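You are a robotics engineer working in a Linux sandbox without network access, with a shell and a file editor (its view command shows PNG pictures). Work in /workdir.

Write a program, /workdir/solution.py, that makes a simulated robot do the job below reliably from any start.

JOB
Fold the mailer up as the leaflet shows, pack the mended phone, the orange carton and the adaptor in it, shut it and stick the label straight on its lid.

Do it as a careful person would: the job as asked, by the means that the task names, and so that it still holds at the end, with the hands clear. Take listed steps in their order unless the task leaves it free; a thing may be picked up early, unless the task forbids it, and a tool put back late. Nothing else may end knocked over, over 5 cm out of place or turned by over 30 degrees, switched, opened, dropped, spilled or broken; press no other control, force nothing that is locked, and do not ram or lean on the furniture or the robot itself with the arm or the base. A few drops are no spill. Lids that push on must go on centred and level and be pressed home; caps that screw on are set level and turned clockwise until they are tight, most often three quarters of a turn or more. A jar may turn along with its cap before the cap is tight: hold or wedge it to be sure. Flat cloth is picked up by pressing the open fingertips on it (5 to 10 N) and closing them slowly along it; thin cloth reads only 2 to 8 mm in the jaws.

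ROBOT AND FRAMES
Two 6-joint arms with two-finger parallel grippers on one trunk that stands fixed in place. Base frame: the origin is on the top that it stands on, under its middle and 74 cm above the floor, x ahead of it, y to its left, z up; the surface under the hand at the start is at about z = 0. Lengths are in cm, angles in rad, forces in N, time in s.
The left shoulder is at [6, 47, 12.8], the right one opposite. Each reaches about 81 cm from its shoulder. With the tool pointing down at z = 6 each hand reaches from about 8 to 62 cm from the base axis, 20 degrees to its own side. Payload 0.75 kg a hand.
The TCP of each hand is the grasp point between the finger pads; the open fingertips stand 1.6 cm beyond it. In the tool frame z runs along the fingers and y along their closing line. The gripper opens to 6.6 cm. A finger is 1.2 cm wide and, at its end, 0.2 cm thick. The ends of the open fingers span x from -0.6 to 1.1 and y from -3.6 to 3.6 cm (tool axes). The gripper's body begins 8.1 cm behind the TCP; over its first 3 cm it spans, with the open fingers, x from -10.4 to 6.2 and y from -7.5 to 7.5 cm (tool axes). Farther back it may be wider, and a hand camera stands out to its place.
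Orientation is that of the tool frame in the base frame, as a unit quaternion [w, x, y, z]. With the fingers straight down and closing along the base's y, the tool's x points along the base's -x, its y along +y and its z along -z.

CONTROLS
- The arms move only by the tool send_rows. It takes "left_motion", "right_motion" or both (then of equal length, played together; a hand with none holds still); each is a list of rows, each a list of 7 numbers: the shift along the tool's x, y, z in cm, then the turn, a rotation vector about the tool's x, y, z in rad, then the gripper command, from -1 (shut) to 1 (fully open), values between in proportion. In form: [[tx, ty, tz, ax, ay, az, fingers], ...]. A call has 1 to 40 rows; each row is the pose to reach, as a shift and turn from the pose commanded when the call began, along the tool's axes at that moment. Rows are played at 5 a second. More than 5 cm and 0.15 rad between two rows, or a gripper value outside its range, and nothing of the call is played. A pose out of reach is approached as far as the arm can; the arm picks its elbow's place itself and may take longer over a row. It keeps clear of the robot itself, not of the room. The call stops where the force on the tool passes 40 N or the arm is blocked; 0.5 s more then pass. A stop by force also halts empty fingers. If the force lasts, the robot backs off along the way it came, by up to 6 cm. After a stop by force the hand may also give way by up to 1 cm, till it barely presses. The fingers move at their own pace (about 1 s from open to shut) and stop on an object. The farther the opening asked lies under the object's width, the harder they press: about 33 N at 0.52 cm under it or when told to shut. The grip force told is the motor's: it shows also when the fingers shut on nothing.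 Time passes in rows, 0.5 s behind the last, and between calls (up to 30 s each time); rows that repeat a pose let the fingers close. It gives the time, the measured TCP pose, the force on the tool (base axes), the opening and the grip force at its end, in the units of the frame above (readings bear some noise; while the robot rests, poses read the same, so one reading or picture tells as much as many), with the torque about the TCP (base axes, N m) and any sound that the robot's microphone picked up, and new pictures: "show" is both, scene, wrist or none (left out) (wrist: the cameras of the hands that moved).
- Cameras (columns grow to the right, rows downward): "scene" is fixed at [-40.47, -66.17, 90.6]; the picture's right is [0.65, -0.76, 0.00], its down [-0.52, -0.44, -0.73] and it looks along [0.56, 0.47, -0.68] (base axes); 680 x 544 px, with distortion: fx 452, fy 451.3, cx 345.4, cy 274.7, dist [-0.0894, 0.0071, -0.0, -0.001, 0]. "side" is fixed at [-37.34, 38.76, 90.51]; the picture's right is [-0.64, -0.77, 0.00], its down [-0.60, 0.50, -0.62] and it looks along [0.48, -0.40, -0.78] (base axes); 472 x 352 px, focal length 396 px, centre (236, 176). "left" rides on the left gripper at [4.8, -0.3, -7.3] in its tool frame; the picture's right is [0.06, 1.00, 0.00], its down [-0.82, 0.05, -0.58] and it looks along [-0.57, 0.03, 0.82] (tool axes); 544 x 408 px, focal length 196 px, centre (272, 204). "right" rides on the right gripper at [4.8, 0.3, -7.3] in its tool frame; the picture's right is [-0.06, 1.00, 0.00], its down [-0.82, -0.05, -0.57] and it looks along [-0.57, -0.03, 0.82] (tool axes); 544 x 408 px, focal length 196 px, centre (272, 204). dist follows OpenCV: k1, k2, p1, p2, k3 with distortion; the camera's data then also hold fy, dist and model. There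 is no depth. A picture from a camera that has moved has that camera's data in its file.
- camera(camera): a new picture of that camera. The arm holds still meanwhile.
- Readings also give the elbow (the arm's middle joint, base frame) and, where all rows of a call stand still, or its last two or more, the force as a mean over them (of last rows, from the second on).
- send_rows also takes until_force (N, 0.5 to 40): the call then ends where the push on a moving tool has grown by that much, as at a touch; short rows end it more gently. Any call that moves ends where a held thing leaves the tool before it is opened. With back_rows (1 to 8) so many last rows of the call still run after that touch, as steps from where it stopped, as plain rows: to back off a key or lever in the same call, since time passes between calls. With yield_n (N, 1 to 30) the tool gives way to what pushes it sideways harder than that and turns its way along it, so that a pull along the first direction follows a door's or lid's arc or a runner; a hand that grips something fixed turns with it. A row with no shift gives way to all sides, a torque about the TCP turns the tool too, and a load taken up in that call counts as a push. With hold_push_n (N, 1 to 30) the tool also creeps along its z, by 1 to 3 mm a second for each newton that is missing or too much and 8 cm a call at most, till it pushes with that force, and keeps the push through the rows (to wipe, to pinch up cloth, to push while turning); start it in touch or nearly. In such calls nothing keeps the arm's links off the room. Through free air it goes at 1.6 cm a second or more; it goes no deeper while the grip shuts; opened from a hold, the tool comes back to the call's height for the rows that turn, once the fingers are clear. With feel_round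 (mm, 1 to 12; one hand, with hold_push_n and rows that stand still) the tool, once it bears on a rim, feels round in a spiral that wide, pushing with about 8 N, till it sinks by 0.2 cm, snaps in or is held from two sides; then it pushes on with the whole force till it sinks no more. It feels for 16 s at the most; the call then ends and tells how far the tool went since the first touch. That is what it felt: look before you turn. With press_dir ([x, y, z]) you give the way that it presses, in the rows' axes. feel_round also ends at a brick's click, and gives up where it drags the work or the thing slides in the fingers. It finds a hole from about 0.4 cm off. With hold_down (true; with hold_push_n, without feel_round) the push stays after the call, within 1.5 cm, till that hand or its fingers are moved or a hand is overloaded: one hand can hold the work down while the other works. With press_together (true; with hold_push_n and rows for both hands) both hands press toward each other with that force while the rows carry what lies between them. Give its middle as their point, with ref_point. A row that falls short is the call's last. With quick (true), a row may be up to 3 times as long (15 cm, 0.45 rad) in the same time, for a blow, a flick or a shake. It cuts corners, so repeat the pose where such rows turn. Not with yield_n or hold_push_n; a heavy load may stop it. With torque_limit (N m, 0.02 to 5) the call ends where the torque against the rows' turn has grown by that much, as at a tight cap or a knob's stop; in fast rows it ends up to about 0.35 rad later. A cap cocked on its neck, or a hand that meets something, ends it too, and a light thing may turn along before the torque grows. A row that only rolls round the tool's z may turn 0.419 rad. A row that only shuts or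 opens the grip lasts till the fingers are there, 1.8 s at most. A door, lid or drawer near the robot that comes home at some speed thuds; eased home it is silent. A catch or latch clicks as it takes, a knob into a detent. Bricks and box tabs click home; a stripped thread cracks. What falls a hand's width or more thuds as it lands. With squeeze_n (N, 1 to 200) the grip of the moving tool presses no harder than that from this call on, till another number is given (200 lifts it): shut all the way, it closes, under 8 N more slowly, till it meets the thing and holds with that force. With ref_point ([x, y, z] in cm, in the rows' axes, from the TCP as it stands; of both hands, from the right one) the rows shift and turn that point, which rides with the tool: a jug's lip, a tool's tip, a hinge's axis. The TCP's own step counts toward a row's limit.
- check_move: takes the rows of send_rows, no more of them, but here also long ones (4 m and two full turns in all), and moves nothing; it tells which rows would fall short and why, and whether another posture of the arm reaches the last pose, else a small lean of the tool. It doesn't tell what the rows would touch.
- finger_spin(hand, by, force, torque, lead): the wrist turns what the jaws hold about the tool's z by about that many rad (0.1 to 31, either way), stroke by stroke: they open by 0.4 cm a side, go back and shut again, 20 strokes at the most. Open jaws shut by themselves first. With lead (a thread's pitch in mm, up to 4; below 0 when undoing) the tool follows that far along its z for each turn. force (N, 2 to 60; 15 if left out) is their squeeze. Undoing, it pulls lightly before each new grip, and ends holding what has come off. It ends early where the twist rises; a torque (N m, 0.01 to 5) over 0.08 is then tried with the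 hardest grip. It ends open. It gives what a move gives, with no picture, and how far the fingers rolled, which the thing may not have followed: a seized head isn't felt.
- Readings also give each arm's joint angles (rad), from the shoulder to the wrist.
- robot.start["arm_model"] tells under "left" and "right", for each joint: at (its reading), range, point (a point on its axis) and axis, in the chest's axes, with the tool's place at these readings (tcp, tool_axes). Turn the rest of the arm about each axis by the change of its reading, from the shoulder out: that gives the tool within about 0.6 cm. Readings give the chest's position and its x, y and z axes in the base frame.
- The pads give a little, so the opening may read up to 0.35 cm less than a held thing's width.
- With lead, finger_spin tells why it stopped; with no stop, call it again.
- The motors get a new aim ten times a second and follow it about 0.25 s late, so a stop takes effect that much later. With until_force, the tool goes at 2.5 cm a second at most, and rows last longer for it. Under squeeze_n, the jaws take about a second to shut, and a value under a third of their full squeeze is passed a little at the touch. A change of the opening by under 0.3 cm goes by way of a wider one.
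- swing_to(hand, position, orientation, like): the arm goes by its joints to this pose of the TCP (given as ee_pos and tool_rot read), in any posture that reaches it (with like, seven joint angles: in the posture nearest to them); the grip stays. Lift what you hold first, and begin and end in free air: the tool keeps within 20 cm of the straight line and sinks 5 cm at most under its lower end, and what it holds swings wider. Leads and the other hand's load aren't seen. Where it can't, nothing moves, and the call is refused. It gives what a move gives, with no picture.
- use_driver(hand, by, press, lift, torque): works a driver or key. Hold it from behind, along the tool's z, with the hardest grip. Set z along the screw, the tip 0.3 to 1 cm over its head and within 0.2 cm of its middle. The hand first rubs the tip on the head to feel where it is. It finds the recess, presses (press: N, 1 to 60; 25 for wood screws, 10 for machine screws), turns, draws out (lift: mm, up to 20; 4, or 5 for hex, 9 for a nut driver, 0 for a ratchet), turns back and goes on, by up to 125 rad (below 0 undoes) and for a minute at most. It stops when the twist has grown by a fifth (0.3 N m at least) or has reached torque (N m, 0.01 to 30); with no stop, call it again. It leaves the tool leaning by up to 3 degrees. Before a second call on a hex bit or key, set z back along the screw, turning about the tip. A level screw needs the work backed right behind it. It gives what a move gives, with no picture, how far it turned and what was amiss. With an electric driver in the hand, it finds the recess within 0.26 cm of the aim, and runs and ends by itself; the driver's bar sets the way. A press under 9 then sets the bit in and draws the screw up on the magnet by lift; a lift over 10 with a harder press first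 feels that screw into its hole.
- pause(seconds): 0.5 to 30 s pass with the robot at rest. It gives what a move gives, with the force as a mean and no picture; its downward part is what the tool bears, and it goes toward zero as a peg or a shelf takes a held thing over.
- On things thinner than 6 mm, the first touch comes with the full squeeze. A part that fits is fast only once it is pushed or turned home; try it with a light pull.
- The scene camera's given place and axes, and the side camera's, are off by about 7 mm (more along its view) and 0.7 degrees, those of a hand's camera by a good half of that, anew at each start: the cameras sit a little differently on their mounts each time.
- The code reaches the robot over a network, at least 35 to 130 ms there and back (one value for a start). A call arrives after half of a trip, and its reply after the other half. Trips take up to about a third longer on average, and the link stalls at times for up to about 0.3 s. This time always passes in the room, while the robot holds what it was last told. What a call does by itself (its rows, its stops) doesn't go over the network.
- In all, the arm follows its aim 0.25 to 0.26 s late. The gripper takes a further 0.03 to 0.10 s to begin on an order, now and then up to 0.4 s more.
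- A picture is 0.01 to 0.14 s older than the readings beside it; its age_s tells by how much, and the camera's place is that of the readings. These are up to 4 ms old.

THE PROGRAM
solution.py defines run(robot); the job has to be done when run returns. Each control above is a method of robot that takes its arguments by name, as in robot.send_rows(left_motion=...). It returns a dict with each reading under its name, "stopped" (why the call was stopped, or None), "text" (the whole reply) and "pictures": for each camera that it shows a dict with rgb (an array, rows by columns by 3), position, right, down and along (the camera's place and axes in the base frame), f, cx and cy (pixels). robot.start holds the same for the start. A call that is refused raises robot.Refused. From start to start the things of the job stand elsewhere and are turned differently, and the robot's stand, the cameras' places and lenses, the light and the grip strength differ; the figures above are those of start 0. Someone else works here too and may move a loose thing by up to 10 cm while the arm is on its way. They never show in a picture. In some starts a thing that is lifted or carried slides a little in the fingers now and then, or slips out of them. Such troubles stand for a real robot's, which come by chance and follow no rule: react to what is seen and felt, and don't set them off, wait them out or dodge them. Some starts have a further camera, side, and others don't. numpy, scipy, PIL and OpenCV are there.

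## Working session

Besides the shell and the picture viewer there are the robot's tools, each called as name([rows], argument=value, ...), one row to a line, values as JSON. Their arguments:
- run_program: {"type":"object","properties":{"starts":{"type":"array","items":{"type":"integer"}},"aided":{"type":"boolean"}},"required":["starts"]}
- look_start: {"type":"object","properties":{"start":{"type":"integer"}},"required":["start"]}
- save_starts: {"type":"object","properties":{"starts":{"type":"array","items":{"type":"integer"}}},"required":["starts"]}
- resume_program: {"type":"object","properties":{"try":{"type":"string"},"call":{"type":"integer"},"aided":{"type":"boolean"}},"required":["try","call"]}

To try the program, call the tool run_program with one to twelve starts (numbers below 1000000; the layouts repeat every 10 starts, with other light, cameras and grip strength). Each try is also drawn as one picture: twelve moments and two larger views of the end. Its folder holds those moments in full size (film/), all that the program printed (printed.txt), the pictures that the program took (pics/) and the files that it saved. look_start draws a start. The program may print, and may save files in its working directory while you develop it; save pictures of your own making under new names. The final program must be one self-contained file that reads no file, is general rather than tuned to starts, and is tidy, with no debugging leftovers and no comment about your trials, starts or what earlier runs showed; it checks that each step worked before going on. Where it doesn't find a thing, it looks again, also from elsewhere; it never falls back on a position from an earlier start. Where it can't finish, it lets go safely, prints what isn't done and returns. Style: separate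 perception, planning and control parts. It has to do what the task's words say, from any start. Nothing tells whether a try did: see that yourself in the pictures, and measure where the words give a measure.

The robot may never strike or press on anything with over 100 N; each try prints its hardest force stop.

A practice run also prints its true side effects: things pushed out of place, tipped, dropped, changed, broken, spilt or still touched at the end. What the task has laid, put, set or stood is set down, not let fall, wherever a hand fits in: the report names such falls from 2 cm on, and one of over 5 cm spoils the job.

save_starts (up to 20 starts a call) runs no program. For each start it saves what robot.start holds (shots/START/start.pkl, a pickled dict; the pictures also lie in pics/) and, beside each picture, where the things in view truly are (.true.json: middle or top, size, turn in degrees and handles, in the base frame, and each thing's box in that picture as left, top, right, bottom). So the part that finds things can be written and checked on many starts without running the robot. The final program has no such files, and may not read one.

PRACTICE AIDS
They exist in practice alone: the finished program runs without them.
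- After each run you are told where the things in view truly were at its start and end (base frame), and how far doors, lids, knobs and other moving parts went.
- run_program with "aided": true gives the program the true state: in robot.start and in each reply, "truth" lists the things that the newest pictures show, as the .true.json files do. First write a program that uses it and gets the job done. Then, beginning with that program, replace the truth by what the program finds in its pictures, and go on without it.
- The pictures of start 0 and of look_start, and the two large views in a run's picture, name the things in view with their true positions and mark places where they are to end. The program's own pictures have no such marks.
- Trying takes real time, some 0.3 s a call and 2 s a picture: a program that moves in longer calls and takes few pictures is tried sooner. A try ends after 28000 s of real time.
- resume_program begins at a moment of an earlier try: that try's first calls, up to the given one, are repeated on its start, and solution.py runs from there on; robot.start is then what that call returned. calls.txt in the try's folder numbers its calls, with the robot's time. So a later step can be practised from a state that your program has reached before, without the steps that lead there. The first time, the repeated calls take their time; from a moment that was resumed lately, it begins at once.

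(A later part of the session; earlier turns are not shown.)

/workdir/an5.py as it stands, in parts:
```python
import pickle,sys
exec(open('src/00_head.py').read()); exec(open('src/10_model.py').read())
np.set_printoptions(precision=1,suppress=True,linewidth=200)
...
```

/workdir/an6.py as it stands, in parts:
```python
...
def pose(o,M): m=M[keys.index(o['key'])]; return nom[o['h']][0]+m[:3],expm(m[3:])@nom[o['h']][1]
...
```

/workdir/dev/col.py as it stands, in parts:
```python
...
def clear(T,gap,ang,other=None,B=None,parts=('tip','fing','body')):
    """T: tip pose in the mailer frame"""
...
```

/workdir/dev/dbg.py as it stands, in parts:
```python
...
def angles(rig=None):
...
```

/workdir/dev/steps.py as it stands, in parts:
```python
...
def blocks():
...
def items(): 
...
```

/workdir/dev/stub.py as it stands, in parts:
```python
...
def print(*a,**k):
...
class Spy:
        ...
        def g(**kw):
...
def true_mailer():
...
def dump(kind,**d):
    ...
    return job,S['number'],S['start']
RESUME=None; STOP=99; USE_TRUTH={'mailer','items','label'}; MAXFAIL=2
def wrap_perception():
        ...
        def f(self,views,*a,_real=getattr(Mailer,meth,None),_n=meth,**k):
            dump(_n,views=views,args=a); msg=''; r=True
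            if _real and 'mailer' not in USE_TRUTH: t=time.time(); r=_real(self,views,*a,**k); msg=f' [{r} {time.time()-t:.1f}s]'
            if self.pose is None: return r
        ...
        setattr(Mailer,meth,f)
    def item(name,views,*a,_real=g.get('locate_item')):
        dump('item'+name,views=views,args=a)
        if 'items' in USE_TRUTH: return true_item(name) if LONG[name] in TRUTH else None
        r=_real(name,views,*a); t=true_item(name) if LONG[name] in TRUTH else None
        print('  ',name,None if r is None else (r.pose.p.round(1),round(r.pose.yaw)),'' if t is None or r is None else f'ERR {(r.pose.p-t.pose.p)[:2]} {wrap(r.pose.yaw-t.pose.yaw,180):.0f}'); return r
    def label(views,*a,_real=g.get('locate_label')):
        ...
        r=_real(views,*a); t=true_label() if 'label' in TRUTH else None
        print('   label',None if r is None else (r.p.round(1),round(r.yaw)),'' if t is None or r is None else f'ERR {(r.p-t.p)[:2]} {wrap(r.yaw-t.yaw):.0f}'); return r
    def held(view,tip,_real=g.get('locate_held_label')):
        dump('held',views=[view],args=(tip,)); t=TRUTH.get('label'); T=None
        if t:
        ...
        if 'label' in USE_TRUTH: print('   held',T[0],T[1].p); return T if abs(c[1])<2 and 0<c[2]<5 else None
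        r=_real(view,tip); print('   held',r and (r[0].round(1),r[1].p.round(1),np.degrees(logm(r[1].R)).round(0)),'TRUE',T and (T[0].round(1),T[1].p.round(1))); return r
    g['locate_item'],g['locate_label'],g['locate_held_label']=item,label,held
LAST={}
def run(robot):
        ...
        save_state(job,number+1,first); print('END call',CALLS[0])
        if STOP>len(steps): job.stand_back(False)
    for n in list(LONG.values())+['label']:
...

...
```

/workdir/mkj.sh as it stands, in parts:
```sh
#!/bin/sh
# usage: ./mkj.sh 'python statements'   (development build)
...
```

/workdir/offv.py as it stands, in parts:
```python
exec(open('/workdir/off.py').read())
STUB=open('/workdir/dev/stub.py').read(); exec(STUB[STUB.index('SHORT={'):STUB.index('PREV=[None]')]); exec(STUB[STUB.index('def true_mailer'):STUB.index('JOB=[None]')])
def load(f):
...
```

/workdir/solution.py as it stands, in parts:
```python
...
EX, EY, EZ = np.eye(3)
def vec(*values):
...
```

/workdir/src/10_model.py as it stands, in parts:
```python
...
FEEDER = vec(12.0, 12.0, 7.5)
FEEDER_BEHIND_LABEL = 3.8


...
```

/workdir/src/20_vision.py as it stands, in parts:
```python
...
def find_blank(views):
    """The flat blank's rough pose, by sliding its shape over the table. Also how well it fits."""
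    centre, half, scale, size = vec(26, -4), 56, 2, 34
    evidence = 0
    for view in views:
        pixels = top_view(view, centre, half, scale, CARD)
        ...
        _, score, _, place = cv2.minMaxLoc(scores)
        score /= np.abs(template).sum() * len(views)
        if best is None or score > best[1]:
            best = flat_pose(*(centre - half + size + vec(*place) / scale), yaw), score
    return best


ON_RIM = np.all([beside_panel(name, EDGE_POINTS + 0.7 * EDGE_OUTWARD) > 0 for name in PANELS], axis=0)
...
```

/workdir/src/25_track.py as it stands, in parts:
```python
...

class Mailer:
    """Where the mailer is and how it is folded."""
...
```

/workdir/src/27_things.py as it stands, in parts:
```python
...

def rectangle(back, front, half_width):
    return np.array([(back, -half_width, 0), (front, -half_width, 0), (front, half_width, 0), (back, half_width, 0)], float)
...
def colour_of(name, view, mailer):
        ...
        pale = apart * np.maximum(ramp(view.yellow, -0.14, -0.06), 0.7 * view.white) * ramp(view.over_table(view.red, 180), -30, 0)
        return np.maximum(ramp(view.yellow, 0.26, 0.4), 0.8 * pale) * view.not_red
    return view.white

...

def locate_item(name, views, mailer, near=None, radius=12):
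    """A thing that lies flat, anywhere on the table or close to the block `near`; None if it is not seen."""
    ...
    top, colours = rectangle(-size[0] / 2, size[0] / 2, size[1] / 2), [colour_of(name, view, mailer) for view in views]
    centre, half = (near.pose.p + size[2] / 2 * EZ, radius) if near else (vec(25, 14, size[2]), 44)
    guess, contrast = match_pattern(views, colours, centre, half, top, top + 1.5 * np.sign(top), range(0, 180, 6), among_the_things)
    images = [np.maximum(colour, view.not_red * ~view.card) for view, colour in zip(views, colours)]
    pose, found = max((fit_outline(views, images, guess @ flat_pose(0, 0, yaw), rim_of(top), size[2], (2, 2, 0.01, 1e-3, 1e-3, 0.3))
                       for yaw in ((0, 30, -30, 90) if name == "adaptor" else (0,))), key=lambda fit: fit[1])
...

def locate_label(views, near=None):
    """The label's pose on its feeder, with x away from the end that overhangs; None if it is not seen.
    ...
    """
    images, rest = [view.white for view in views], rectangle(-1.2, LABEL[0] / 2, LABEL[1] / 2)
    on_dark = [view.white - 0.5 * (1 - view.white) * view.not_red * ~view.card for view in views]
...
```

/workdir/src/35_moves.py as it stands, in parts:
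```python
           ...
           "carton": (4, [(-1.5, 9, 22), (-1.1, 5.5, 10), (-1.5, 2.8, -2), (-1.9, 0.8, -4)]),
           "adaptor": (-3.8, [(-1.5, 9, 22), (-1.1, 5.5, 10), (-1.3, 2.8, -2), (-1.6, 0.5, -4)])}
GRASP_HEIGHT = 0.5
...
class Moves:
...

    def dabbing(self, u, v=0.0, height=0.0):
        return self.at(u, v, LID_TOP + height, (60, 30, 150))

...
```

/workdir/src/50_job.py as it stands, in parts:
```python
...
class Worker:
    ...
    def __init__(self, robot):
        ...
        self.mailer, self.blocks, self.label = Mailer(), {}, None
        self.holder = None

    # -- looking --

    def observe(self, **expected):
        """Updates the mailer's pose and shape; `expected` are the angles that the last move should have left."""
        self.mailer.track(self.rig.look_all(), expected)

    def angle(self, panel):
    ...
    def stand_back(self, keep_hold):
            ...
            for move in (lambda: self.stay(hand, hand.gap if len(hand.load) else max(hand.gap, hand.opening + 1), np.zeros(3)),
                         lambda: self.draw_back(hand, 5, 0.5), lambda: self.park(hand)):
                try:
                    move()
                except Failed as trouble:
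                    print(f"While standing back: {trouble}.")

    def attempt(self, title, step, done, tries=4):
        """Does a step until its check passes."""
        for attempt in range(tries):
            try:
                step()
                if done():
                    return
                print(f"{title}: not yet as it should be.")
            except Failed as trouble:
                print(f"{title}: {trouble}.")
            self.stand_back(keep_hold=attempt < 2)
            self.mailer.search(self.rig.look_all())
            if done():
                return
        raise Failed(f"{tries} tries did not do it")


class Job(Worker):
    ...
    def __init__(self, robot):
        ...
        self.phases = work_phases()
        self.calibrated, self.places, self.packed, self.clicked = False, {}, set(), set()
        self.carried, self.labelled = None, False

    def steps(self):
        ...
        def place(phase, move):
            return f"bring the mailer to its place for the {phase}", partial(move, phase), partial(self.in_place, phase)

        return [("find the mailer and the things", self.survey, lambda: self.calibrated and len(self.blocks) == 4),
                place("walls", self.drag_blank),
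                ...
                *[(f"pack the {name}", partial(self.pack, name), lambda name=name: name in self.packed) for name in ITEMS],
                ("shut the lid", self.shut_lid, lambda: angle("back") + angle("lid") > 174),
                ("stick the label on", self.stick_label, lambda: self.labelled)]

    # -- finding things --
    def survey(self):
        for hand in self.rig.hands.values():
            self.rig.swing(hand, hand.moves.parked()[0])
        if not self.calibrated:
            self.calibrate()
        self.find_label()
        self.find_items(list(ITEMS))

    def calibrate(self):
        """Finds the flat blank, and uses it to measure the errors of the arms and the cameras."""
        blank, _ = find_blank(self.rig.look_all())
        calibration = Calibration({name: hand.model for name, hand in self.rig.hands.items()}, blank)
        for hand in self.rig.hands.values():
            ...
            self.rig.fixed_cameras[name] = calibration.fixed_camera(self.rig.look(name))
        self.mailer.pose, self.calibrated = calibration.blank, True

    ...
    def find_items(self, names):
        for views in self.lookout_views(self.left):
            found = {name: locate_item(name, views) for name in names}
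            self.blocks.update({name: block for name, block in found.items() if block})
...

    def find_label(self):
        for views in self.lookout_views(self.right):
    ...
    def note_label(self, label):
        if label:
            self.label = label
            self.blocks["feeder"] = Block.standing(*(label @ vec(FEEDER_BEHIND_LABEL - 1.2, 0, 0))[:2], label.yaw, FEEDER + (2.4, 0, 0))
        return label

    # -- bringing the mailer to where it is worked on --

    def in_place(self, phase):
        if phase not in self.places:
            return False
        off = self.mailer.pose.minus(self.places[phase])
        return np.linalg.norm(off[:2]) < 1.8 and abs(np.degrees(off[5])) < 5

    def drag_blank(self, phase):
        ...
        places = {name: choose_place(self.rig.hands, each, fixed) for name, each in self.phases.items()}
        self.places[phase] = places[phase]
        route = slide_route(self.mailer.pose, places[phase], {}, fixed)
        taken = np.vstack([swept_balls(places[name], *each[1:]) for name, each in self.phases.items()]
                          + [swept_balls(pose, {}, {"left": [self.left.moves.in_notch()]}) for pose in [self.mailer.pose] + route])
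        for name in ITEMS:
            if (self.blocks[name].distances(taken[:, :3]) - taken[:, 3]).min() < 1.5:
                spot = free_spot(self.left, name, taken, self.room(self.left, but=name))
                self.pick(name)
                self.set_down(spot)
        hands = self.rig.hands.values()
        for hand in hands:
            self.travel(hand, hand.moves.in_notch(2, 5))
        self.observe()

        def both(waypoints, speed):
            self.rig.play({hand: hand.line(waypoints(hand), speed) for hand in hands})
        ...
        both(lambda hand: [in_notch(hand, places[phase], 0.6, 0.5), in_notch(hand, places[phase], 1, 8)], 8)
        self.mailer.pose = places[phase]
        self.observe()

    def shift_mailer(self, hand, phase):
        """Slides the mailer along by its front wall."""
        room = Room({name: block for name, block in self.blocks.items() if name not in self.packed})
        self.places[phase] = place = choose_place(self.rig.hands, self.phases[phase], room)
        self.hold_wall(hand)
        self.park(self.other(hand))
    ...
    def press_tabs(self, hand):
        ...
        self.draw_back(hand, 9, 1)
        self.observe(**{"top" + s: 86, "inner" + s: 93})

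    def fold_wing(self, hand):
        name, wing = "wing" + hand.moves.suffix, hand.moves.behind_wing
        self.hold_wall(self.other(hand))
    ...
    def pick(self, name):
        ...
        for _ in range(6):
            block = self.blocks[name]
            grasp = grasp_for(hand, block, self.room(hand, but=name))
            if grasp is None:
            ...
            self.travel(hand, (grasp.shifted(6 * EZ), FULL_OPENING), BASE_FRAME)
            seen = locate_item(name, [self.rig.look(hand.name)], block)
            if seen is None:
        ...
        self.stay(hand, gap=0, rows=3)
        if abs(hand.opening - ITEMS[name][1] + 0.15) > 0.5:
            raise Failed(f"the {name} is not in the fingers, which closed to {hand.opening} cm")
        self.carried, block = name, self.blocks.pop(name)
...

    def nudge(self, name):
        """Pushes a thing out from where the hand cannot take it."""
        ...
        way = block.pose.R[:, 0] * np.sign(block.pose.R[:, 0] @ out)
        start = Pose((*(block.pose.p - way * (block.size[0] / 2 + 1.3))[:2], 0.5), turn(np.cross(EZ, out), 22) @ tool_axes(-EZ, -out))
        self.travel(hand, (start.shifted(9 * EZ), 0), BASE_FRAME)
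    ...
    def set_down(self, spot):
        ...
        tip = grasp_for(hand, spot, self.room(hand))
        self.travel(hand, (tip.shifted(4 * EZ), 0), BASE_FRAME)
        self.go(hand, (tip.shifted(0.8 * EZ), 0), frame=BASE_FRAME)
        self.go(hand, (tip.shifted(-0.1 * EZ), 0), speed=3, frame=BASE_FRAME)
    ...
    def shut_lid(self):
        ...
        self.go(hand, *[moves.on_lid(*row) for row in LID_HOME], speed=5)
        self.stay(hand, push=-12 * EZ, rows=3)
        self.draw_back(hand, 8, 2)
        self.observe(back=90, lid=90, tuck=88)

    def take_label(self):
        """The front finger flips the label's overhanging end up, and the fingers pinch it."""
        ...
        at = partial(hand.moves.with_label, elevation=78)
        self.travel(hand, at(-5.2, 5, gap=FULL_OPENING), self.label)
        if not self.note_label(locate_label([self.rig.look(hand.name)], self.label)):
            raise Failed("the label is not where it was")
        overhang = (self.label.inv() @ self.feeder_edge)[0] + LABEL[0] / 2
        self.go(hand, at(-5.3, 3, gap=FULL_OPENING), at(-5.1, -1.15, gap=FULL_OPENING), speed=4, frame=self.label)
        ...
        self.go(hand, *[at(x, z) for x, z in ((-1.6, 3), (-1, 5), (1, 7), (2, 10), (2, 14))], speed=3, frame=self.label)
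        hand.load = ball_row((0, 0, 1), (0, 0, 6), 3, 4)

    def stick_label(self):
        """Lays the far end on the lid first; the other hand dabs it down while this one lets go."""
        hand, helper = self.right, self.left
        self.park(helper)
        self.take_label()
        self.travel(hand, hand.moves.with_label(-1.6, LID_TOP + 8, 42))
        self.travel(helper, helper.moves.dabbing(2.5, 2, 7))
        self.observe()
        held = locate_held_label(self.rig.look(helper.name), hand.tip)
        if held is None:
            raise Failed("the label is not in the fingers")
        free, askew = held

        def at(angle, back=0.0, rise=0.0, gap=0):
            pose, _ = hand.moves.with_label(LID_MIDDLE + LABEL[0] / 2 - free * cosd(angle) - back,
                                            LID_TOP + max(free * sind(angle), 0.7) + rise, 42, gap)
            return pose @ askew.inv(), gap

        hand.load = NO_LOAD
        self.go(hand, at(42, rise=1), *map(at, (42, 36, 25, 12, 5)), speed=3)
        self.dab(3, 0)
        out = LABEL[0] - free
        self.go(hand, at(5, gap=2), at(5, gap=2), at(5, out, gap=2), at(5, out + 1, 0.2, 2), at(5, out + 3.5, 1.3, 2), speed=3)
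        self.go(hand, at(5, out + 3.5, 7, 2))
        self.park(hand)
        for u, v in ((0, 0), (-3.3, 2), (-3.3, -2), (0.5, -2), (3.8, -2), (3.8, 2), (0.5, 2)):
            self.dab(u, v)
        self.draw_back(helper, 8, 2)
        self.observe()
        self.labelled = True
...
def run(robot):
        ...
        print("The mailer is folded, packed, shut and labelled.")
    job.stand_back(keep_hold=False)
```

```bash
cd /workdir && python3 - <<'E'
p='src/25_track.py'; s=open(p).read()
i=s.index('class Mailer:')
s=s[:i]+'''# The angles that a panel may have when nothing holds it, and the shapes (top, inner wall) that a side may spring back to.
FREE_ANGLES = {"back": (0, 100), "front": (0, 100), "base": (0, 30), "lid": (-10, 95), "tuck": (0, 100),
               **{name + side: span for side in SIDES for name, span in (("frontear", (0, 110)), ("backear", (-65, 110)), ("wing", (0, 110)))}}
CURLS = [(0, 0), (12, 8), (25, 25), (45, 58)]


class Mailer:
    """Where the mailer is and how it is folded. Panels in `locked` can no longer move."""

    def __init__(self):
        self.pose, self.angles, self.locked = None, {}, set()
        self.usual_misfit = np.inf

    def lock(self, **angles):
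        self.angles.update(angles)
        self.locked.update(angles)

    def edges(self, pose=None, **angles):
        return (pose or self.pose) @ folded_edges({**self.angles, **angles})

    def score(self, silhouettes, pose=None, **angles):
        edges = self.edges(pose, **angles)
        return sum(silhouette.score(edges) for silhouette in silhouettes)

    def misfit(self, silhouettes):
        return np.mean([each.misfit(self.edges()) for each in silhouettes if each.view.name not in HANDS])

    def choose(self, silhouettes, options):
        """Takes other angles where they explain the pictures clearly better."""
        def merit(angles):
            change = sum(abs(angle - self.angles.get(name, 0.0)) for name, angle in angles.items())
            return self.score(silhouettes, **angles) - min(change / 4, 8)

        self.angles.update(max([{}] + [angles for angles in options if self.locked.isdisjoint(angles)], key=merit))

    def sweep(self, silhouettes, name, low, high):
        self.choose(silhouettes, [{name: angle} for angle in np.arange(low, high, 5.0)])

    def slide(self, silhouettes):
        """Takes another place where that explains the pictures clearly better."""
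        for step in (5, 2.5, 2.5, 1.2, 1.2):
            places = [self.pose @ flat_pose(*step * vec(x, y, 3 * yaw)) for x, y, yaw in product((0, -1, 1), repeat=3)]
            self.pose = max(places, key=lambda place: self.score(silhouettes, place) + 4 * (place is places[0]))

    def refine(self, views, loose=()):
        spreads = {name: 0.3 if name in self.locked else 10 if name in loose else 2.5 for name in NAMES}
        self.pose, angles = fit_shape(views, self.pose, self.angles, spreads)
        self.angles.update({name: angle for name, angle in angles.items() if name not in self.locked})

    def track(self, views, expected):
        """Follows the mailer over a move that should have left the `expected` angles."""
        silhouettes = [Silhouette(view) for view in views]
        before = {name: self.angles.get(name, 0.0) for name in expected}
        self.angles.update(expected)
        self.refine(views, expected)
        for name in sorted(expected, key=NAMES.index):
            self.sweep(silhouettes, name, min(before[name], expected[name]) - 10, max(before[name], expected[name]) + 20)
        self.refine(views, expected)
        if self.misfit(silhouettes) > self.usual_misfit + 12:
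            self.search(views)
        self.usual_misfit = self.misfit(silhouettes)

    def search(self, views):
        """Finds the mailer again when it may have been moved or bent in any way."""
        silhouettes = [Silhouette(view) for view in views]
        for _ in range(2):
            self.slide(silhouettes)
            for s in SIDES:
                self.choose(silhouettes, [{"outer" + s: outer, "top" + s: top, "inner" + s: inner}
                                          for outer in range(0, 76, 15) for top, inner in CURLS])
            for name, span in FREE_ANGLES.items():
                self.sweep(silhouettes, name, *span)
            self.refine(views, NAMES)
        self.usual_misfit = self.misfit(silhouettes)
'''
open(p,'w').write(s)
E
cat > dev/e_search.py <<'E'
exec(open('/workdir/offv.py').read())
import sys
from multiprocessing import Pool
cv2.setNumThreads(1)
def locks(M,A):
    for s in 'LR':
        if A['outer'+s]>85 and A['inner'+s]>85: M.lock(**{'outer'+s:90,'top'+s:86,'inner'+s:93,'frontear'+s:90,'backear'+s:90})
def one(f):
    d=load(f)
    if d['mailer']['pose'] is None: return
    P,A=true_mailer(); M=Mailer(); M.__dict__.update(d['mailer']); M.angles=dict(M.angles); locks(M,A)
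    if 'roll' in d['step']:
        s='L' if 'left' in d['step'] else 'R'; M.angles.update({'outer'+s:90,'top'+s:86,'inner'+s:93})
    rng=np.random.default_rng(int(f[-15:-11])); a=rng.random()*6.3
    if SH: M.pose=M.pose@flat_pose(SH*np.cos(a),SH*np.sin(a),rng.uniform(-2,2)*SH)
    t=time.time(); M.search([v for v in d['views'] if v.name in cams]); e=P.inv()@M.pose
    bad=' '.join(f'{k}{M.angles[k]-x:+.0f}' for k,x in A.items() if abs(M.angles[k]-x)>9)
    if bad or np.linalg.norm(e.p)>.8 or abs(e.yaw)>2.5: return f"{tag(f)} {d['step'][:16]} {e.p[:2].round(1)} {e.yaw:.0f} {bad} q{M.usual_misfit:.0f} {time.time()-t:.0f}s"
cams=sys.argv[1].split(','); SH=float(sys.argv[2]); F=[f for r in sys.argv[3:] for f in obs(r,'search')]
with Pool(2) as p: R=p.map(one,F,1)
print('\n'.join(r for r in R if r)); print(len(F))
E
time OMP_NUM_THREADS=1 python3 dev/e_search.py scene,left,right 0 '07[46]*' '08*' '09*'
```

```text
089_2:0347 fold the right w [-0.3  0.3] 0 tuck+21 q10 1s
093_2:0360 fold the right w [-0.3  0.3] 0 tuck+12 q10 1s
096_2:0427 fold the tuck fl [-0.5  0.1] 0 tuck-19 q11 1s
098_108:0267 roll the left si [-0.3  0.2] 1 topL-9 q23 2s
32
real	0m25.586s
user	0m50.056s
sys	0m0.179s
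```

```bash
cd /workdir && time OMP_NUM_THREADS=1 python3 dev/e_search.py scene,left,right 9 '07[46]*' '08*' '09*'
```

```text
089_2:0347 fold the right w [-0.3  0.3] 0 tuck+21 q10 1s
093_2:0360 fold the right w [-0.3  0.3] 0 tuck+12 q10 1s
096_2:0427 fold the tuck fl [-0.5  0.1] 0 tuck-19 q11 2s
098_108:0267 roll the left si [-0.3  0.2] 1 topL-9 q23 2s
32
real	0m28.479s
user	0m55.663s
sys	0m0.172s
```

```bash
cd /workdir && cat > /tmp/t10.py <<'E'
exec(open('/workdir/offv.py').read())
rows=[]
for r in ['098_start103','098_start106','098_start107','097_start2']:
    F=[f for f in obs(r,'track') if 'pack the' in pickle.load(open(f,'rb'))['step']]; row=[]
    for f in F[-6:]:
        d=load(f); P,A=true_mailer(); M=Mailer(); M.pose,M.angles=P,A; V=[v for v in d['views'] if v.name in('left',)]; out=tag(f)+' '+d['step'][9:]
        for n in ITEMS:
            DEBUG.clear(); R=locate_item(n,V,M,Block(P@Pose((0,0,.3+ITEMS[n][2]/2)),ITEMS[n]),8); out+=f' | {n[0]} {np.array(DEBUG[0])} '+(str((P.inv()@R.pose.p)[:2].round(1)) if R else '')
        print(out); row.append(cv2.resize(V[0].rgb[:300,72:472,::-1],(240,180),interpolation=cv2.INTER_AREA))
    rows.append(np.hstack(row))
cv2.imwrite('pics/a.png',np.vstack(rows))
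E
python3 /tmp/t10.py
```

```text
098_103:0406 phone | p [0.63 0.39]  | c [0.42 0.36]  | a [0.24 0.  ] 
098_103:0415 phone | p [0.83 1.  ] [3.1 1.8] | c [0.38 0.29]  | a [0.1  0.75] 
098_103:0425 carton | p [0.16 0.46]  | c [0.59 0.46]  | a [0.65 0.52] 
098_103:0434 carton | p [0.8  0.93] [3.4 1.6] | c [0.56 0.52]  | a [0.17 0.62] 
098_103:0444 adaptor | p [0.59 0.32]  | c [0.42 0.3 ]  | a [0.48 0.43] 
098_103:0453 adaptor | p [0.58 0.68] [3.6 1.4] | c [0.37 0.43]  | a [0.6  0.93] [-1.6 -3.2]
098_106:0416 phone | p [0.7  0.75] [2.1 5.8] | c [0.43 0.23]  | a [0.15 0.  ] 
098_106:0425 phone | p [0.85 0.96] [3.1 1.1] | c [0.38 0.25]  | a [0.16 0.59] 
098_106:0435 carton | p [0.09 0.5 ]  | c [0.63 0.52]  | a [0.72 0.64] 
098_106:0444 carton | p [0.81 0.91] [3.6 0.9] | c [0.55 0.39]  | a [0.17 0.59] 
098_106:0454 adaptor | p [0.59 0.38]  | c [0.35 0.36]  | a [0.55 0.45] 
098_106:0463 adaptor | p [0.63 0.38]  | c [0.28 0.18]  | a [0.49 0.66] 
098_107:0449 phone | p [0.67 0.73] [2.6 6.7] | c [0.38 0.27]  | a [0.1  0.48] 
098_107:0458 phone | p [0.86 0.98] [2.9 1.8] | c [0.32 0.23]  | a [0.04 0.61] 
098_107:0468 carton | p [0.1 0.5]  | c [0.59 0.54]  | a [0.59 0.54] 
098_107:0477 carton | p [0.81 0.96] [3.2 1.6] | c [0.52 0.66] [-2.1  4. ] | a [0.12 0.46] 
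098_107:0487 adaptor | p [0.57 0.27]  | c [0.31 0.38]  | a [0.6  0.46] 
098_107:0496 adaptor | p [0.6  0.36]  | c [0.29 0.32]  | a [0.61 0.88] [-1.8 -2.9]
097_2:0450 phone | p [0.59 0.73] [2.6 6.5] | c [0.4  0.29]  | a [0.23 0.2 ] 
097_2:0460 phone | p [0.8 1. ] [2.8 1.8] | c [0.38 0.34]  | a [0.16 0.66] 
097_2:0477 carton | p [0.08 0.52]  | c [0.62 0.54]  | a [0.68 0.59] 
097_2:0487 carton | p [0.83 0.93] [3.2 1.6] | c [0.52 0.86] [-2.1  4.2] | a [0.1 0.5] 
097_2:0497 adaptor | p [0.52 0.27]  | c [0.45 0.34]  | a [0.56 0.45] 
097_2:0507 adaptor | p [0.57 0.46]  | c [0.45 0.41]  | a [0.62 0.84] [-2.2 -2.5]
```

View /workdir/pics/a.png

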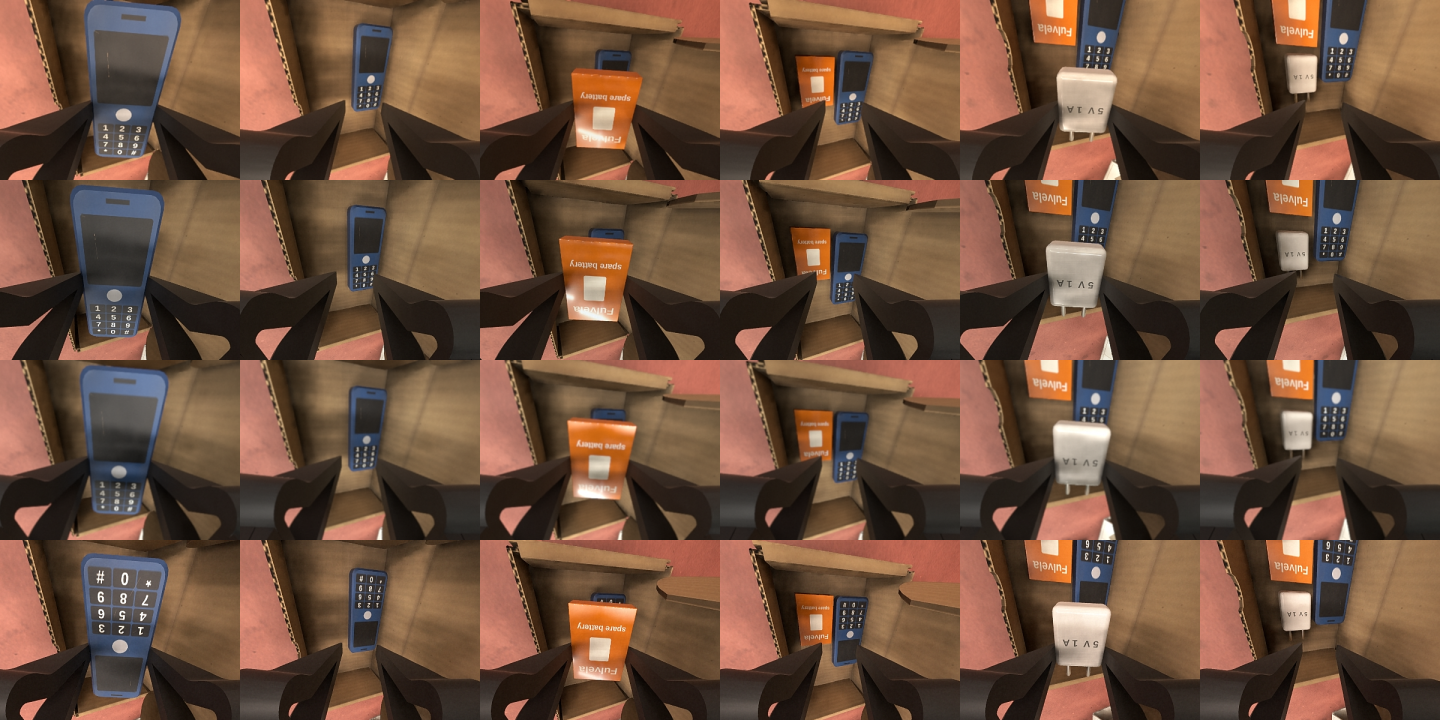

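```bash
cd /workdir && cp -r src /tmp/src_before && python3 - <<'E'
def sub(p,pairs):
    s=open(p).read()
    for a,b in pairs:
        assert s.count(a)==1,(p,a,s.count(a)); s=s.replace(a,b)
    open(p,'w').write(s)
sub('src/27_things.py',[
("        return np.maximum(ramp(view.yellow, 0.26, 0.4), 0.8 * pale) * view.not_red\n",
 "        orange = ramp(view.yellow, 0.24, 0.36) * ramp(view.over_table(view.green, -0.55), 0.22, 0.12)\n        return np.maximum(orange, 0.8 * pale) * view.not_red\n"),
('''    images = [np.maximum(colour, view.not_red * ~view.card) for view, colour in zip(views, colours)]
    pose, found = max((fit_outline(views, images, guess''','''    close = [k for k, view in enumerate(views) if view.name in HANDS]
    views, images = [views[k] for k in close], [np.maximum(colours[k], views[k].not_red * ~views[k].card) for k in close]
    pose, found = max((fit_outline(views, images, guess'''),
("def locate_item(name, views, mailer, near=None, radius=12):","def locate_item(name, views, mailer, near=None):"),
("size[2] / 2 * EZ, radius) if near","size[2] / 2 * EZ, 12) if near"),
('''def locate_label(views, near=None):''','''def lies_in_box(name, view, mailer):
    """Whether a picture from above the open box shows this thing on its floor."""
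    size = ITEMS[name]
    top = rectangle(-size[0] / 2, size[0] / 2, size[1] / 2)
    pose, contrast = match_pattern([view], [colour_of(name, view, mailer)], mailer.pose @ vec(0, 0, CARD + size[2]), 10,
                                   top, top + 1.5 * np.sign(top), range(0, 180, 10))
    u, v, _ = mailer.pose.inv() @ pose.p
    DEBUG.append((contrast, u, v))
    return contrast > 0.33 and abs(u) < HALF_DEPTH - 1 and abs(v) < HALF_WIDTH - 1.5


def locate_label(views, near=None):'''),
('''    images, rest = [view.white for view in views], rectangle(-1.2''','''    views = [view for view in views if view.name in HANDS]
    images, rest = [view.white for view in views], rectangle(-1.2'''),
])
sub('src/20_vision.py',[
('''"""The flat blank's rough pose, by sliding its shape over the table. Also how well it fits."""''','''"""The flat blank's rough pose, by sliding its shape over the table; None if it fits nowhere."""'''),
('''        score /= np.abs(template).sum() * len(views)
''','''        score /= np.abs(template).sum()
'''),
('''            best = flat_pose(*(centre - half + size + vec(*place) / scale), yaw), score
    return best
''','''            best = flat_pose(*(centre - half + size + vec(*place) / scale), yaw), score
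    DEBUG.append(best[1])
    return best[0] if best[1] > 0.5 else None
'''),
("    evidence = 0\n    for view in views:","    evidence = np.zeros((2 * half * scale,) * 2)\n    for view in views:"),
])
sub('src/10_model.py',[("FEEDER_BEHIND_LABEL = 3.8\n","FEEDER_BEHIND_LABEL, OVERHANG = 3.8, 2.4\n")])
sub('src/30_planning.py' if False else 'src/35_moves.py',[
('''    def dabbing(self, u, v=0.0, height=0.0):
        return self.at(u, v, LID_TOP + height, (60, 30, 150))''','''    def dabbing(self, u, v=0.0, height=0.0, gap=0):
        return self.at(u, v, LID_TOP + height, (60, 30, 150), gap)'''),
('''"adaptor": (-3.8, ''','''"adaptor": (-4, '''),
])
sub('src/50_job.py',[
('''        self.holder = None

    # -- looking --
''','''        self.holder, self.views = None, {}

    # -- looking --

    def look_all(self):
        self.views = {view.name: view for view in self.rig.look_all()}
        return list(self.views.values())
'''),
('''        self.mailer.track(self.rig.look_all(), expected)
''','''        before = self.mailer.pose
        self.mailer.track(self.look_all(), expected)
        if not self.mailer.is_near(before, 3.5, 10):
            raise Failed("the mailer is not where it was")
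'''),
('''
    def attempt(self, title, step, done, tries=4):
        """Does a step until its check passes."""
        for attempt in range(tries):
            try:
                step()
                if done():
                    return
                print(f"{title}: not yet as it should be.")
            except Failed as trouble:
                print(f"{title}: {trouble}.")
            self.stand_back(keep_hold=attempt < 2)
            self.mailer.search(self.rig.look_all())
            if done():
                return
        raise Failed(f"{tries} tries did not do it")
''',''),
('''        self.calibrated, self.places, self.packed, self.clicked = False, {}, set(), set()
        self.carried, self.labelled = None, False
''','''        self.phase = self.place = self.carried = self.feeder_edge = None
        self.packed, self.clicked = set(), set()
        self.lid_home = self.label_taken = self.label_laid = False
'''),
('''partial(move, phase), partial(self.in_place, phase)
''','''partial(move, phase),
                    lambda: self.phase == phase and self.mailer.is_near(self.place, 1.8, 5))
'''),
('''            return f"bring the mailer to its place''','''            return (f"bring the mailer to its place'''),
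("lambda: self.calibrated and len(self.blocks) == 4","lambda: len(self.blocks) == 4"),
('''lambda: angle("back") + angle("lid") > 174),
                ("stick the label on", self.stick_label, lambda: self.labelled)]
''','''lambda: self.lid_home and angle("back") + angle("lid") > 162),
                ("take the label", self.take_label, lambda: self.label_taken),
                ("stick the label on", self.stick_label, self.label_sits)]

    def attempt(self, title, step, done, tries=4):
        """Does a step until its check passes."""
        for attempt in range(tries):
            try:
                self.keep_in_place()
                step()
                if done():
                    return
                print(f"{title}: not yet as it should be.")
            except Failed as trouble:
                print(f"{title}: {trouble}.")
            if self.carried and not self.has_grip_on(self.carried):
                self.left.load, self.carried = NO_LOAD, None
            self.stand_back(keep_hold=attempt < 2)
            if self.mailer.pose:
                self.mailer.search(self.look_all())
            if done():
                return
        raise Failed(f"{tries} tries did not do it")

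    def finish(self):
        """Sets down whatever is still held, and takes the hands away."""
        try:
            if self.carried:
                self.set_down(free_spot(self.left, self.carried, np.c_[self.mailer.edges(), np.ones(len(EDGE_POINTS))], self.room(self.left)))
            if len(self.right.load):
                self.travel(self.right, self.right.moves.with_label(-1, 7, 42), self.label)
                self.right.load = NO_LOAD
                self.go(self.right, *[self.right.moves.with_label(-1, 1, 42, gap) for gap in (0, 3)], speed=3, frame=self.label)
        except Failed as trouble:
            print(f"While setting down: {trouble}.")
        self.stand_back(keep_hold=False)
'''),
("        if not self.calibrated:\n","        if self.mailer.pose is None:\n"),
('''        blank, _ = find_blank(self.rig.look_all())
''','''        for hand in self.rig.hands.values():
            hand.model.values = np.zeros(len(ArmModel.SPREAD))
        blank = find_blank(self.look_all()) or next(filter(None, map(find_blank, self.lookout_views(self.right))), None)
        if blank is None:
            raise Failed("the flat mailer is nowhere to be seen")
'''),
("self.mailer.pose, self.calibrated = calibration.blank, True","self.mailer.pose = calibration.blank"),
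("locate_item(name, views) for name","locate_item(name, views, self.mailer) for name"),
('''    def find_label(self):''','''    def block(self, name):
        if name not in self.blocks:
            self.find_items([name])
        return self.blocks[name]

    def find_label(self):'''),
('''        if label:
            self.label = label
            self.blocks["feeder"] = Block.standing(*(label @ vec(FEEDER_BEHIND_LABEL - 1.2, 0, 0))[:2], label.yaw, FEEDER + (2.4, 0, 0))
        return label
''','''        """Until the label has been touched, it also tells where its feeder is."""
        self.label = label or self.label
        if label and self.feeder_edge is None:
            middle = label @ vec(FEEDER_BEHIND_LABEL - OVERHANG / 2, 0, 0)
            self.blocks["feeder"] = Block.standing(*middle[:2], label.yaw, FEEDER + (OVERHANG, 0, 0))
        return label
'''),
('''    def in_place(self, phase):
        if phase not in self.places:
            return False
        off = self.mailer.pose.minus(self.places[phase])
        return np.linalg.norm(off[:2]) < 1.8 and abs(np.degrees(off[5])) < 5
''','''    def keep_in_place(self):
        """Brings the mailer back if it has been pushed far off."""
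        if self.phase and not self.mailer.is_near(self.place, 4, 12) and not self.lid_home:
            if self.angle("back") < 35 and self.angle("front") < 45:
                self.drag_blank(self.phase)
            elif self.angle("front") > 55 and not self.carried:
                self.shift_mailer(self.holder or self.right, self.phase)
'''),
("        self.places[phase] = places[phase]\n","        self.phase, self.place = phase, places[phase]\n"),
('''        for name in ITEMS:
            if (self.blocks[name].distances(taken[:, :3]) - taken[:, 3]).min() < 1.5:
''','''        for name in sorted(ITEMS, key=lambda name: name != self.carried):
            if name == self.carried or (self.block(name).distances(taken[:, :3]) - taken[:, 3]).min() < 1.5:
'''),
('''        room = Room({name: block for name, block in self.blocks.items() if name not in self.packed})
        self.places[phase] = place = choose_place(self.rig.hands, self.phases[phase], room)
''','''        room = Room(self.blocks)
        place = choose_place(self.rig.hands, self.phases[phase], room)
'''),
('''        self.mailer.pose = place
        self.observe()
''','''        self.phase, self.place, self.mailer.pose = phase, place, place
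        self.observe()
'''),
('''        self.observe(**{"top" + s: 86, "inner" + s: 93})
''','''        self.observe(**{"top" + s: 86, "inner" + s: 93})
        if hand in self.clicked and self.angle("outer" + s) > 80:
            self.mailer.lock(**{"outer" + s: 90, "top" + s: 86, "inner" + s: 93, "frontear" + s: 90, "backear" + s: 90})
'''),
('''            block = self.blocks[name]
            grasp''','''            block = self.block(name)
            grasp'''),
("locate_item(name, [self.rig.look(hand.name)], block)","locate_item(name, [self.rig.look(hand.name)], self.mailer, block)"),
('''        if abs(hand.opening - ITEMS[name][1] + 0.15) > 0.5:
''','''        if not self.has_grip_on(name):
'''),
('''    def nudge(self, name):''','''    def has_grip_on(self, name):
        return abs(self.left.opening - ITEMS[name][1] + 0.15) < 0.5

    def carry(self, waypoint, frame=None):
        self.travel(self.left, waypoint, frame)
        if not self.has_grip_on(self.carried):
            raise Failed(f"the {self.carried} has slipped in the fingers")

    def nudge(self, name):'''),
("(block.size[0] / 2 + 1.3)","(block.size[0] / 2 + 2.3)"),
("        self.travel(hand, (tip.shifted(4 * EZ), 0), BASE_FRAME)\n","        self.carry((tip.shifted(4 * EZ), 0), BASE_FRAME)\n"),
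('''        self.pick(name)
        self.travel(hand, (way(0), 0))
''','''        if name not in self.blocks and not self.carried:
            self.travel(hand, (way(0), 3))
            if self.see_packed(name):
                return
        self.pick(name)
        self.carry((way(0), 0))
'''),
('''        self.observe()
        self.packed.add(name)
''','''        self.see_packed(name)

    def see_packed(self, name):
        self.observe()
        if lies_in_box(name, self.views["left"], self.mailer):
            self.packed.add(name)
        return name in self.packed
'''),
('''        self.stay(hand, push=-12 * EZ, rows=3)
        self.draw_back(hand, 8, 2)
        self.observe(back=90, lid=90, tuck=88)
''','''        self.stay(hand, push=-12 * EZ, rows=3)
        self.lid_home = hand.tip.p[2] < LID_TOP + 0.9
        self.draw_back(hand, 8, 2)
        self.observe(back=90, lid=90, tuck=88)
'''),
('''        self.travel(hand, at(-5.2, 5, gap=FULL_OPENING), self.label)
        if not self.note_label(locate_label([self.rig.look(hand.name)], self.label)):
            raise Failed("the label is not where it was")
''','''        self.mailer.lock(back=91, lid=90, tuck=88, wingL=90, wingR=90, base=0)
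        self.travel(hand, at(-5.2, 5, gap=FULL_OPENING), self.label)
        if not self.note_label(locate_label([self.rig.look(hand.name)], self.label)):
            self.find_label()
            raise Failed("the label is not where it was")
        if self.feeder_edge is None:
            self.feeder_edge = self.label @ vec(OVERHANG - LABEL[0] / 2, 0, 0)
'''),
('''        hand.load = ball_row((0, 0, 1), (0, 0, 6), 3, 4)
''','''        if locate_label([self.rig.look(hand.name)], self.label) is None:
            hand.load, self.label_taken = ball_row((0, 0, 1), (0, 0, 6), 3, 4), True
'''),
('''    def stick_label(self):
        """Lays the far end on the lid first; the other hand dabs it down while this one lets go."""
        hand, helper = self.right, self.left
        self.park(helper)
        self.take_label()
        self.travel(hand, hand.moves.with_label(-1.6, LID_TOP + 8, 42))
        self.travel(helper, helper.moves.dabbing(2.5, 2, 7))
        self.observe()
        held = locate_held_label(self.rig.look(helper.name), hand.tip)
        if held is None:
            raise Failed("the label is not in the fingers")
        free, askew = held
''','''    def stick_label(self):
        if not self.label_laid:
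            self.lay_label()
        self.travel(self.left, self.left.moves.dabbing(0, 0, 1.5))
        for u, v in ((0, 0), (-3.3, 2), (-3.3, -2), (0.5, -2), (3.8, -2), (3.8, 2), (0.5, 2)):
            self.dab(u, v)
        self.draw_back(self.left, 8, 2)
        self.stay(self.left, gap=FULL_OPENING)
        self.observe()

    def label_sits(self):
        label = self.label_laid and locate_stuck_label(list(self.views.values()), self.mailer.pose @ Pose((LID_MIDDLE, 0, LID_TOP)))
        return bool(label) and abs(label.yaw) < 8 and abs(label.p[0]) < 1.6 and abs(label.p[1]) < 3

    def lay_label(self):
        """Lays the far end on the lid first; the other hand dabs it down while this one lets go."""
        hand, helper = self.right, self.left
        self.park(helper)
        self.travel(hand, hand.moves.with_label(-1.6, LID_TOP + 8, 42))
        for u, v, height in ((4, 2.5, 7), (6, 6, 9), (2, 7, 11)):
            self.travel(helper, helper.moves.dabbing(u, v, height, FULL_OPENING))
            self.observe()
            held = locate_held_label(list(self.views.values()), hand.tip)
            if held:
                break
        else:
            raise Failed("the label is not to be seen in the fingers")
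        free, askew = held
'''),
('''        hand.load = NO_LOAD
        self.go(hand, at(42, rise=1), *map(at, (42, 36, 25, 12, 5)), speed=3)
''','''        self.go(helper, helper.moves.dabbing(4, 2, 7))
        self.go(hand, at(42, rise=1), speed=3)
        hand.load, self.label_laid = NO_LOAD, True
        self.go(hand, *map(at, (42, 36, 25, 12, 5)), speed=3)
'''),
('''        self.park(hand)
        for u, v in ((0, 0), (-3.3, 2), (-3.3, -2), (0.5, -2), (3.8, -2), (3.8, 2), (0.5, 2)):
            self.dab(u, v)
        self.draw_back(helper, 8, 2)
        self.observe()
        self.labelled = True
''','''        self.park(hand)
        self.draw_back(helper, 0, 1.5)
'''),
("    job.stand_back(keep_hold=False)","    job.finish()"),
])
sub('src/25_track.py',[('''    def edges(self''','''    def is_near(self, place, distance, degrees):
        return np.linalg.norm(self.pose.p - place.p) < distance and abs(wrap(self.pose.yaw - place.yaw)) < degrees

    def edges(self''')])
sub('dev/stub.py',[
("    def item(name,views,*a,_real=g.get('locate_item')):","    def item(name,views,mailer,*a,_real=g.get('locate_item')):"),
("r=_real(name,views,*a); t=true_item","r=_real(name,views,mailer,*a); t=true_item"),
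("""f'ERR {(r.pose.p-t.pose.p)[:2]} {wrap(r.pose.yaw-t.pose.yaw,180):.0f}'); return r""","""f'ERR {(r.pose.p-t.pose.p)[:2]} {wrap(r.pose.yaw-t.pose.yaw,180):.0f}',np.array(DEBUG[-1])); return r"""),
("""{wrap(r.yaw-t.yaw):.0f}'); return r""","""{wrap(r.yaw-t.yaw):.0f}',np.array(DEBUG[-1])); return r"""),
("dump('held',views=[view],","dump('held',views=view,"),
("""T and (T[0].round(1),T[1].p.round(1))); return r
""","""T and (T[0].round(1),T[1].p.round(1)),DEBUG[-1][0]); return r
    for n in('lies_in_box','locate_stuck_label','find_blank'):
        def f(*a,_real=g[n],_n=n):
            r=_real(*a); print('  ',_n,(r.p,round(r.yaw,1)) if isinstance(r,Pose) else r,np.array(DEBUG[-1])); return r
        g[n]=f
"""),
("USE_TRUTH={'mailer','items','label'}; MAXFAIL=2","USE_TRUTH=set(); MAXFAIL=3"),
("        if STOP>len(steps): job.stand_back(False)","        if STOP>len(steps): job.finish()"),
("""            if _real and 'mailer' not in USE_TRUTH: t=time.time(); r=_real(self,views,*a,**k); msg=f' [{r} {time.time()-t:.1f}s]'""","""            if _real and 'mailer' not in USE_TRUTH: t=time.time(); r=_real(self,views,*a,**k); msg=f' [{_n[0]}{self.usual_misfit:.0f}]'"""),
])
E
cat > /tmp/t11.py <<'E'
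exec(open('/workdir/offv.py').read())
for s in range(0,20,2):
    st=pickle.load(open(f'shots/{s}/start.pkl','rb')); V=[View(p,n) for n,p in st['pictures'].items()]; DEBUG.clear(); find_blank([v for v in V if v.name!='side']); find_blank([v for v in V if v.name=='scene']); print(np.array(DEBUG),end=' ')
print()
for r in ['098_start103','098_start106','098_start107','097_start2']:
    F=[f for f in obs(r,'track') if 'pack the' in pickle.load(open(f,'rb'))['step']]
    for f in F[-5::2]:
        d=load(f); P,A=true_mailer(); M=Mailer(); M.pose,M.angles=P,A; V=[v for v in d['views'] if v.name in('left',)]; DEBUG.clear()
        print(tag(f),[bool(lies_in_box(n,V[0],M)) for n in ITEMS],np.array(DEBUG)[:,0])
left,right=Moves(1),Moves(-1); r=hand_balls(*right.with_label(-1.6,LID_TOP+8,42)); room=Room({},balls=[r-[30,0,0,0]*np.array(-1)])
for u,v,h in((2.5,2,7),(4,2.5,7),(6,6,9),(2,7,11)):
    b=hand_balls(*left.dabbing(u,v,h,6.6)); lab=right.with_label(-1.6,LID_TOP+8,42)[0]@np.array([(x,0,z) for x in(-3,0,3) for z in range(8)])
    print((cdist(b[:,:3],r[:,:3])-b[:,3:]-r[:,3]).min(),(cdist(b[:,:3],lab)-b[:,3:]).min())
E
python3 /tmp/t11.py; for c in left scene,side,left; do OMP_NUM_THREADS=1 python3 dev/e_items.py $c '098_start10*' '0[789]*_start[25]'; done
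```

```text
[1.29 0.85] [1.59 0.75] [1.17 0.73] [1.65 0.65] [1.58 0.82] [1.36 0.73] [1.37 0.81] [1.49 0.74] [1.33 0.7 ] [1.45 0.73] 
098_103:0415 [True, False, False] [0.83 0.41 0.09]
098_103:0434 [True, True, False] [0.8  0.56 0.16]
098_103:0453 [True, False, True] [0.56 0.39 0.55]
098_106:0425 [True, False, False] [0.85 0.41 0.16]
098_106:0444 [True, True, False] [0.81 0.57 0.17]
098_106:0463 [True, False, True] [0.63 0.32 0.46]
098_107:0458 [True, False, False] [0.86 0.35 0.04]
098_107:0477 [True, True, False] [0.81 0.55 0.11]
098_107:0496 [True, False, True] [0.6  0.33 0.56]
097_2:0460 [True, False, False] [0.8  0.41 0.16]
097_2:0487 [True, True, False] [0.83 0.53 0.1 ]
097_2:0507 [True, False, True] [0.57 0.47 0.56]
2.113018026157885 2.206000699941004
3.557910526225953 3.184730173756114
6.916906336688751 6.026974434523877
4.8420011308866755 5.303309143452575
074_2:0054 daptor 1 MISS [0.19 0.3 ]
('itemadaptor', 1) 32 [0.8  0.71] [0.84 0.96]
('itemcarton', 1) 21 [0.59 0.98] [0.69 1.  ]
('itemphone', 1) 24 [0.7  0.75] [0.83 1.  ]
074_2:0038 mphone 3 MISS [1.67 0.23]
074_2:0054 daptor 1 MISS [0.19 0.3 ]
075_2:0038 mphone 3 MISS [1.67 0.27]
089_2:0038 mphone 3 MISS [1.68 0.23]
('itemadaptor', 3) 13 [2.08 0.71] [2.22 0.95]
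('itemcarton', 3) 15 [1.79 1.  ] [2.01 1.  ]
('itemphone', 3) 10 [1.59 0.75] [1.85 0.75]
('itemcarton', 1) 6 [0.7 1. ] [0.75 1.  ]
('itemadaptor', 1) 19 [0.8  0.95] [0.84 0.96]
('itemphone', 1) 11 [0.83 1.  ] [0.86 1.  ]
```

```bash
cd /workdir && python3 - <<'E'
def sub(p,pairs):
    s=open(p).read()
    for a,b in pairs:
        assert s.count(a)==1,(p,a,s.count(a)); s=s.replace(a,b)
    open(p,'w').write(s)
s=open('src/27_things.py').read()
a=s.index('def locate_item'); b=s.index('def locate_label')
s=s[:a]+'''def locate_item(name, views, mailer, near=None):
    """A thing that lies flat, anywhere on the table or close to the block `near`; None if it is not seen.

    All pictures may suggest a place, but the hand's pictures have to bear it out.
    """
    size, close = ITEMS[name], [view for view in views if view.name in HANDS]
    top, colours = rectangle(-size[0] / 2, size[0] / 2, size[1] / 2), {view: colour_of(name, view, mailer) for view in views}
    centre, half = (near.pose.p + size[2] / 2 * EZ, 12) if near else (vec(25, 14, size[2]), 44)
    solid = [np.maximum(colours[view], view.not_red * ~view.card) for view in close]
    for group in (views, close):
        guess, contrast = match_pattern(group, [colours[view] for view in group], centre, half, top, top + 1.5 * np.sign(top),
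                                        range(0, 180, 6), among_the_things)
        pose, found = max((fit_outline(close, solid, guess @ flat_pose(0, 0, yaw), rim_of(top), size[2], ON_A_PLANE)
                           for yaw in ((0, 30, -30, 90) if name == "adaptor" else (0,))), key=lambda fit: fit[1])
        DEBUG.append((contrast, found))
        if contrast > 0.5 and found > 0.65:
            return Block(pose.shifted(-size[2] / 2 * EZ), size)
    return None


def lies_in_box(name, view, mailer):
    """Whether a picture from above the open box shows this thing on its floor."""
    def inside(x, y):
        local = mailer.pose.inv() @ np.stack(np.broadcast_arrays(x, y, 0), -1)
        return (np.abs(local[..., :2]) < (HALF_DEPTH - 1.5, HALF_WIDTH - 2.5)).all(-1)

    size = ITEMS[name]
    top = rectangle(-size[0] / 2, size[0] / 2, size[1] / 2)
    _, contrast = match_pattern([view], [colour_of(name, view, mailer)], mailer.pose @ vec(0, 0, CARD + size[2]), 10,
                                top, top + 1.5 * np.sign(top), range(0, 180, 10), inside)
    DEBUG.append((contrast,))
    return contrast > 0.3


'''+s[b:]
s=s.replace("(2, 2, 0.01, 1e-3, 1e-3, 0.3)","ON_A_PLANE").replace('''def rectangle(''','''ON_A_PLANE = (2, 2, 0.01, 0.001, 0.001, 0.3)


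def rectangle(''')
open('src/27_things.py','w').write(s)
E
sed -i 's/DEBUG\[0\]/DEBUG[-1]/g' dev/e_items.py; python3 /tmp/t11.py | sed -n 2,13p; OMP_NUM_THREADS=1 python3 dev/e_items.py scene,side,left '098_start10*' '0[789]*_start[25]'; ./mkj.sh 'MAXFAIL=3'
```

```text
098_103:0415 [True, True, False] [0.83 0.35 0.09]
098_103:0434 [True, True, False] [0.8  0.56 0.16]
098_103:0453 [True, True, True] [0.56 0.39 0.55]
098_106:0425 [True, True, False] [0.85 0.36 0.16]
098_106:0444 [True, True, False] [0.81 0.57 0.17]
098_106:0463 [True, False, True] [0.63 0.28 0.46]
098_107:0458 [True, False, False] [0.86 0.21 0.04]
098_107:0477 [True, True, False] [0.81 0.52 0.11]
098_107:0496 [True, False, True] [0.6  0.29 0.56]
097_2:0460 [True, False, False] [0.8  0.23 0.16]
097_2:0487 [True, True, False] [0.83 0.51 0.1 ]
097_2:0507 [True, False, True] [0.57 0.28 0.56]
074_2:0054 daptor 1 MISS [0.19 0.3 ]
('itemadaptor', 3) 13 [2.08 0.71] [2.22 0.95]
('itemcarton', 3) 15 [1.79 1.  ] [2.01 1.  ]
('itemphone', 3) 13 [0.81 0.75] [1.8  0.75]
('itemcarton', 1) 6 [0.7 1. ] [0.75 1.  ]
('itemadaptor', 1) 19 [0.8  0.95] [0.84 0.96]
('itemphone', 1) 11 [0.83 1.  ] [0.86 1.  ]
```

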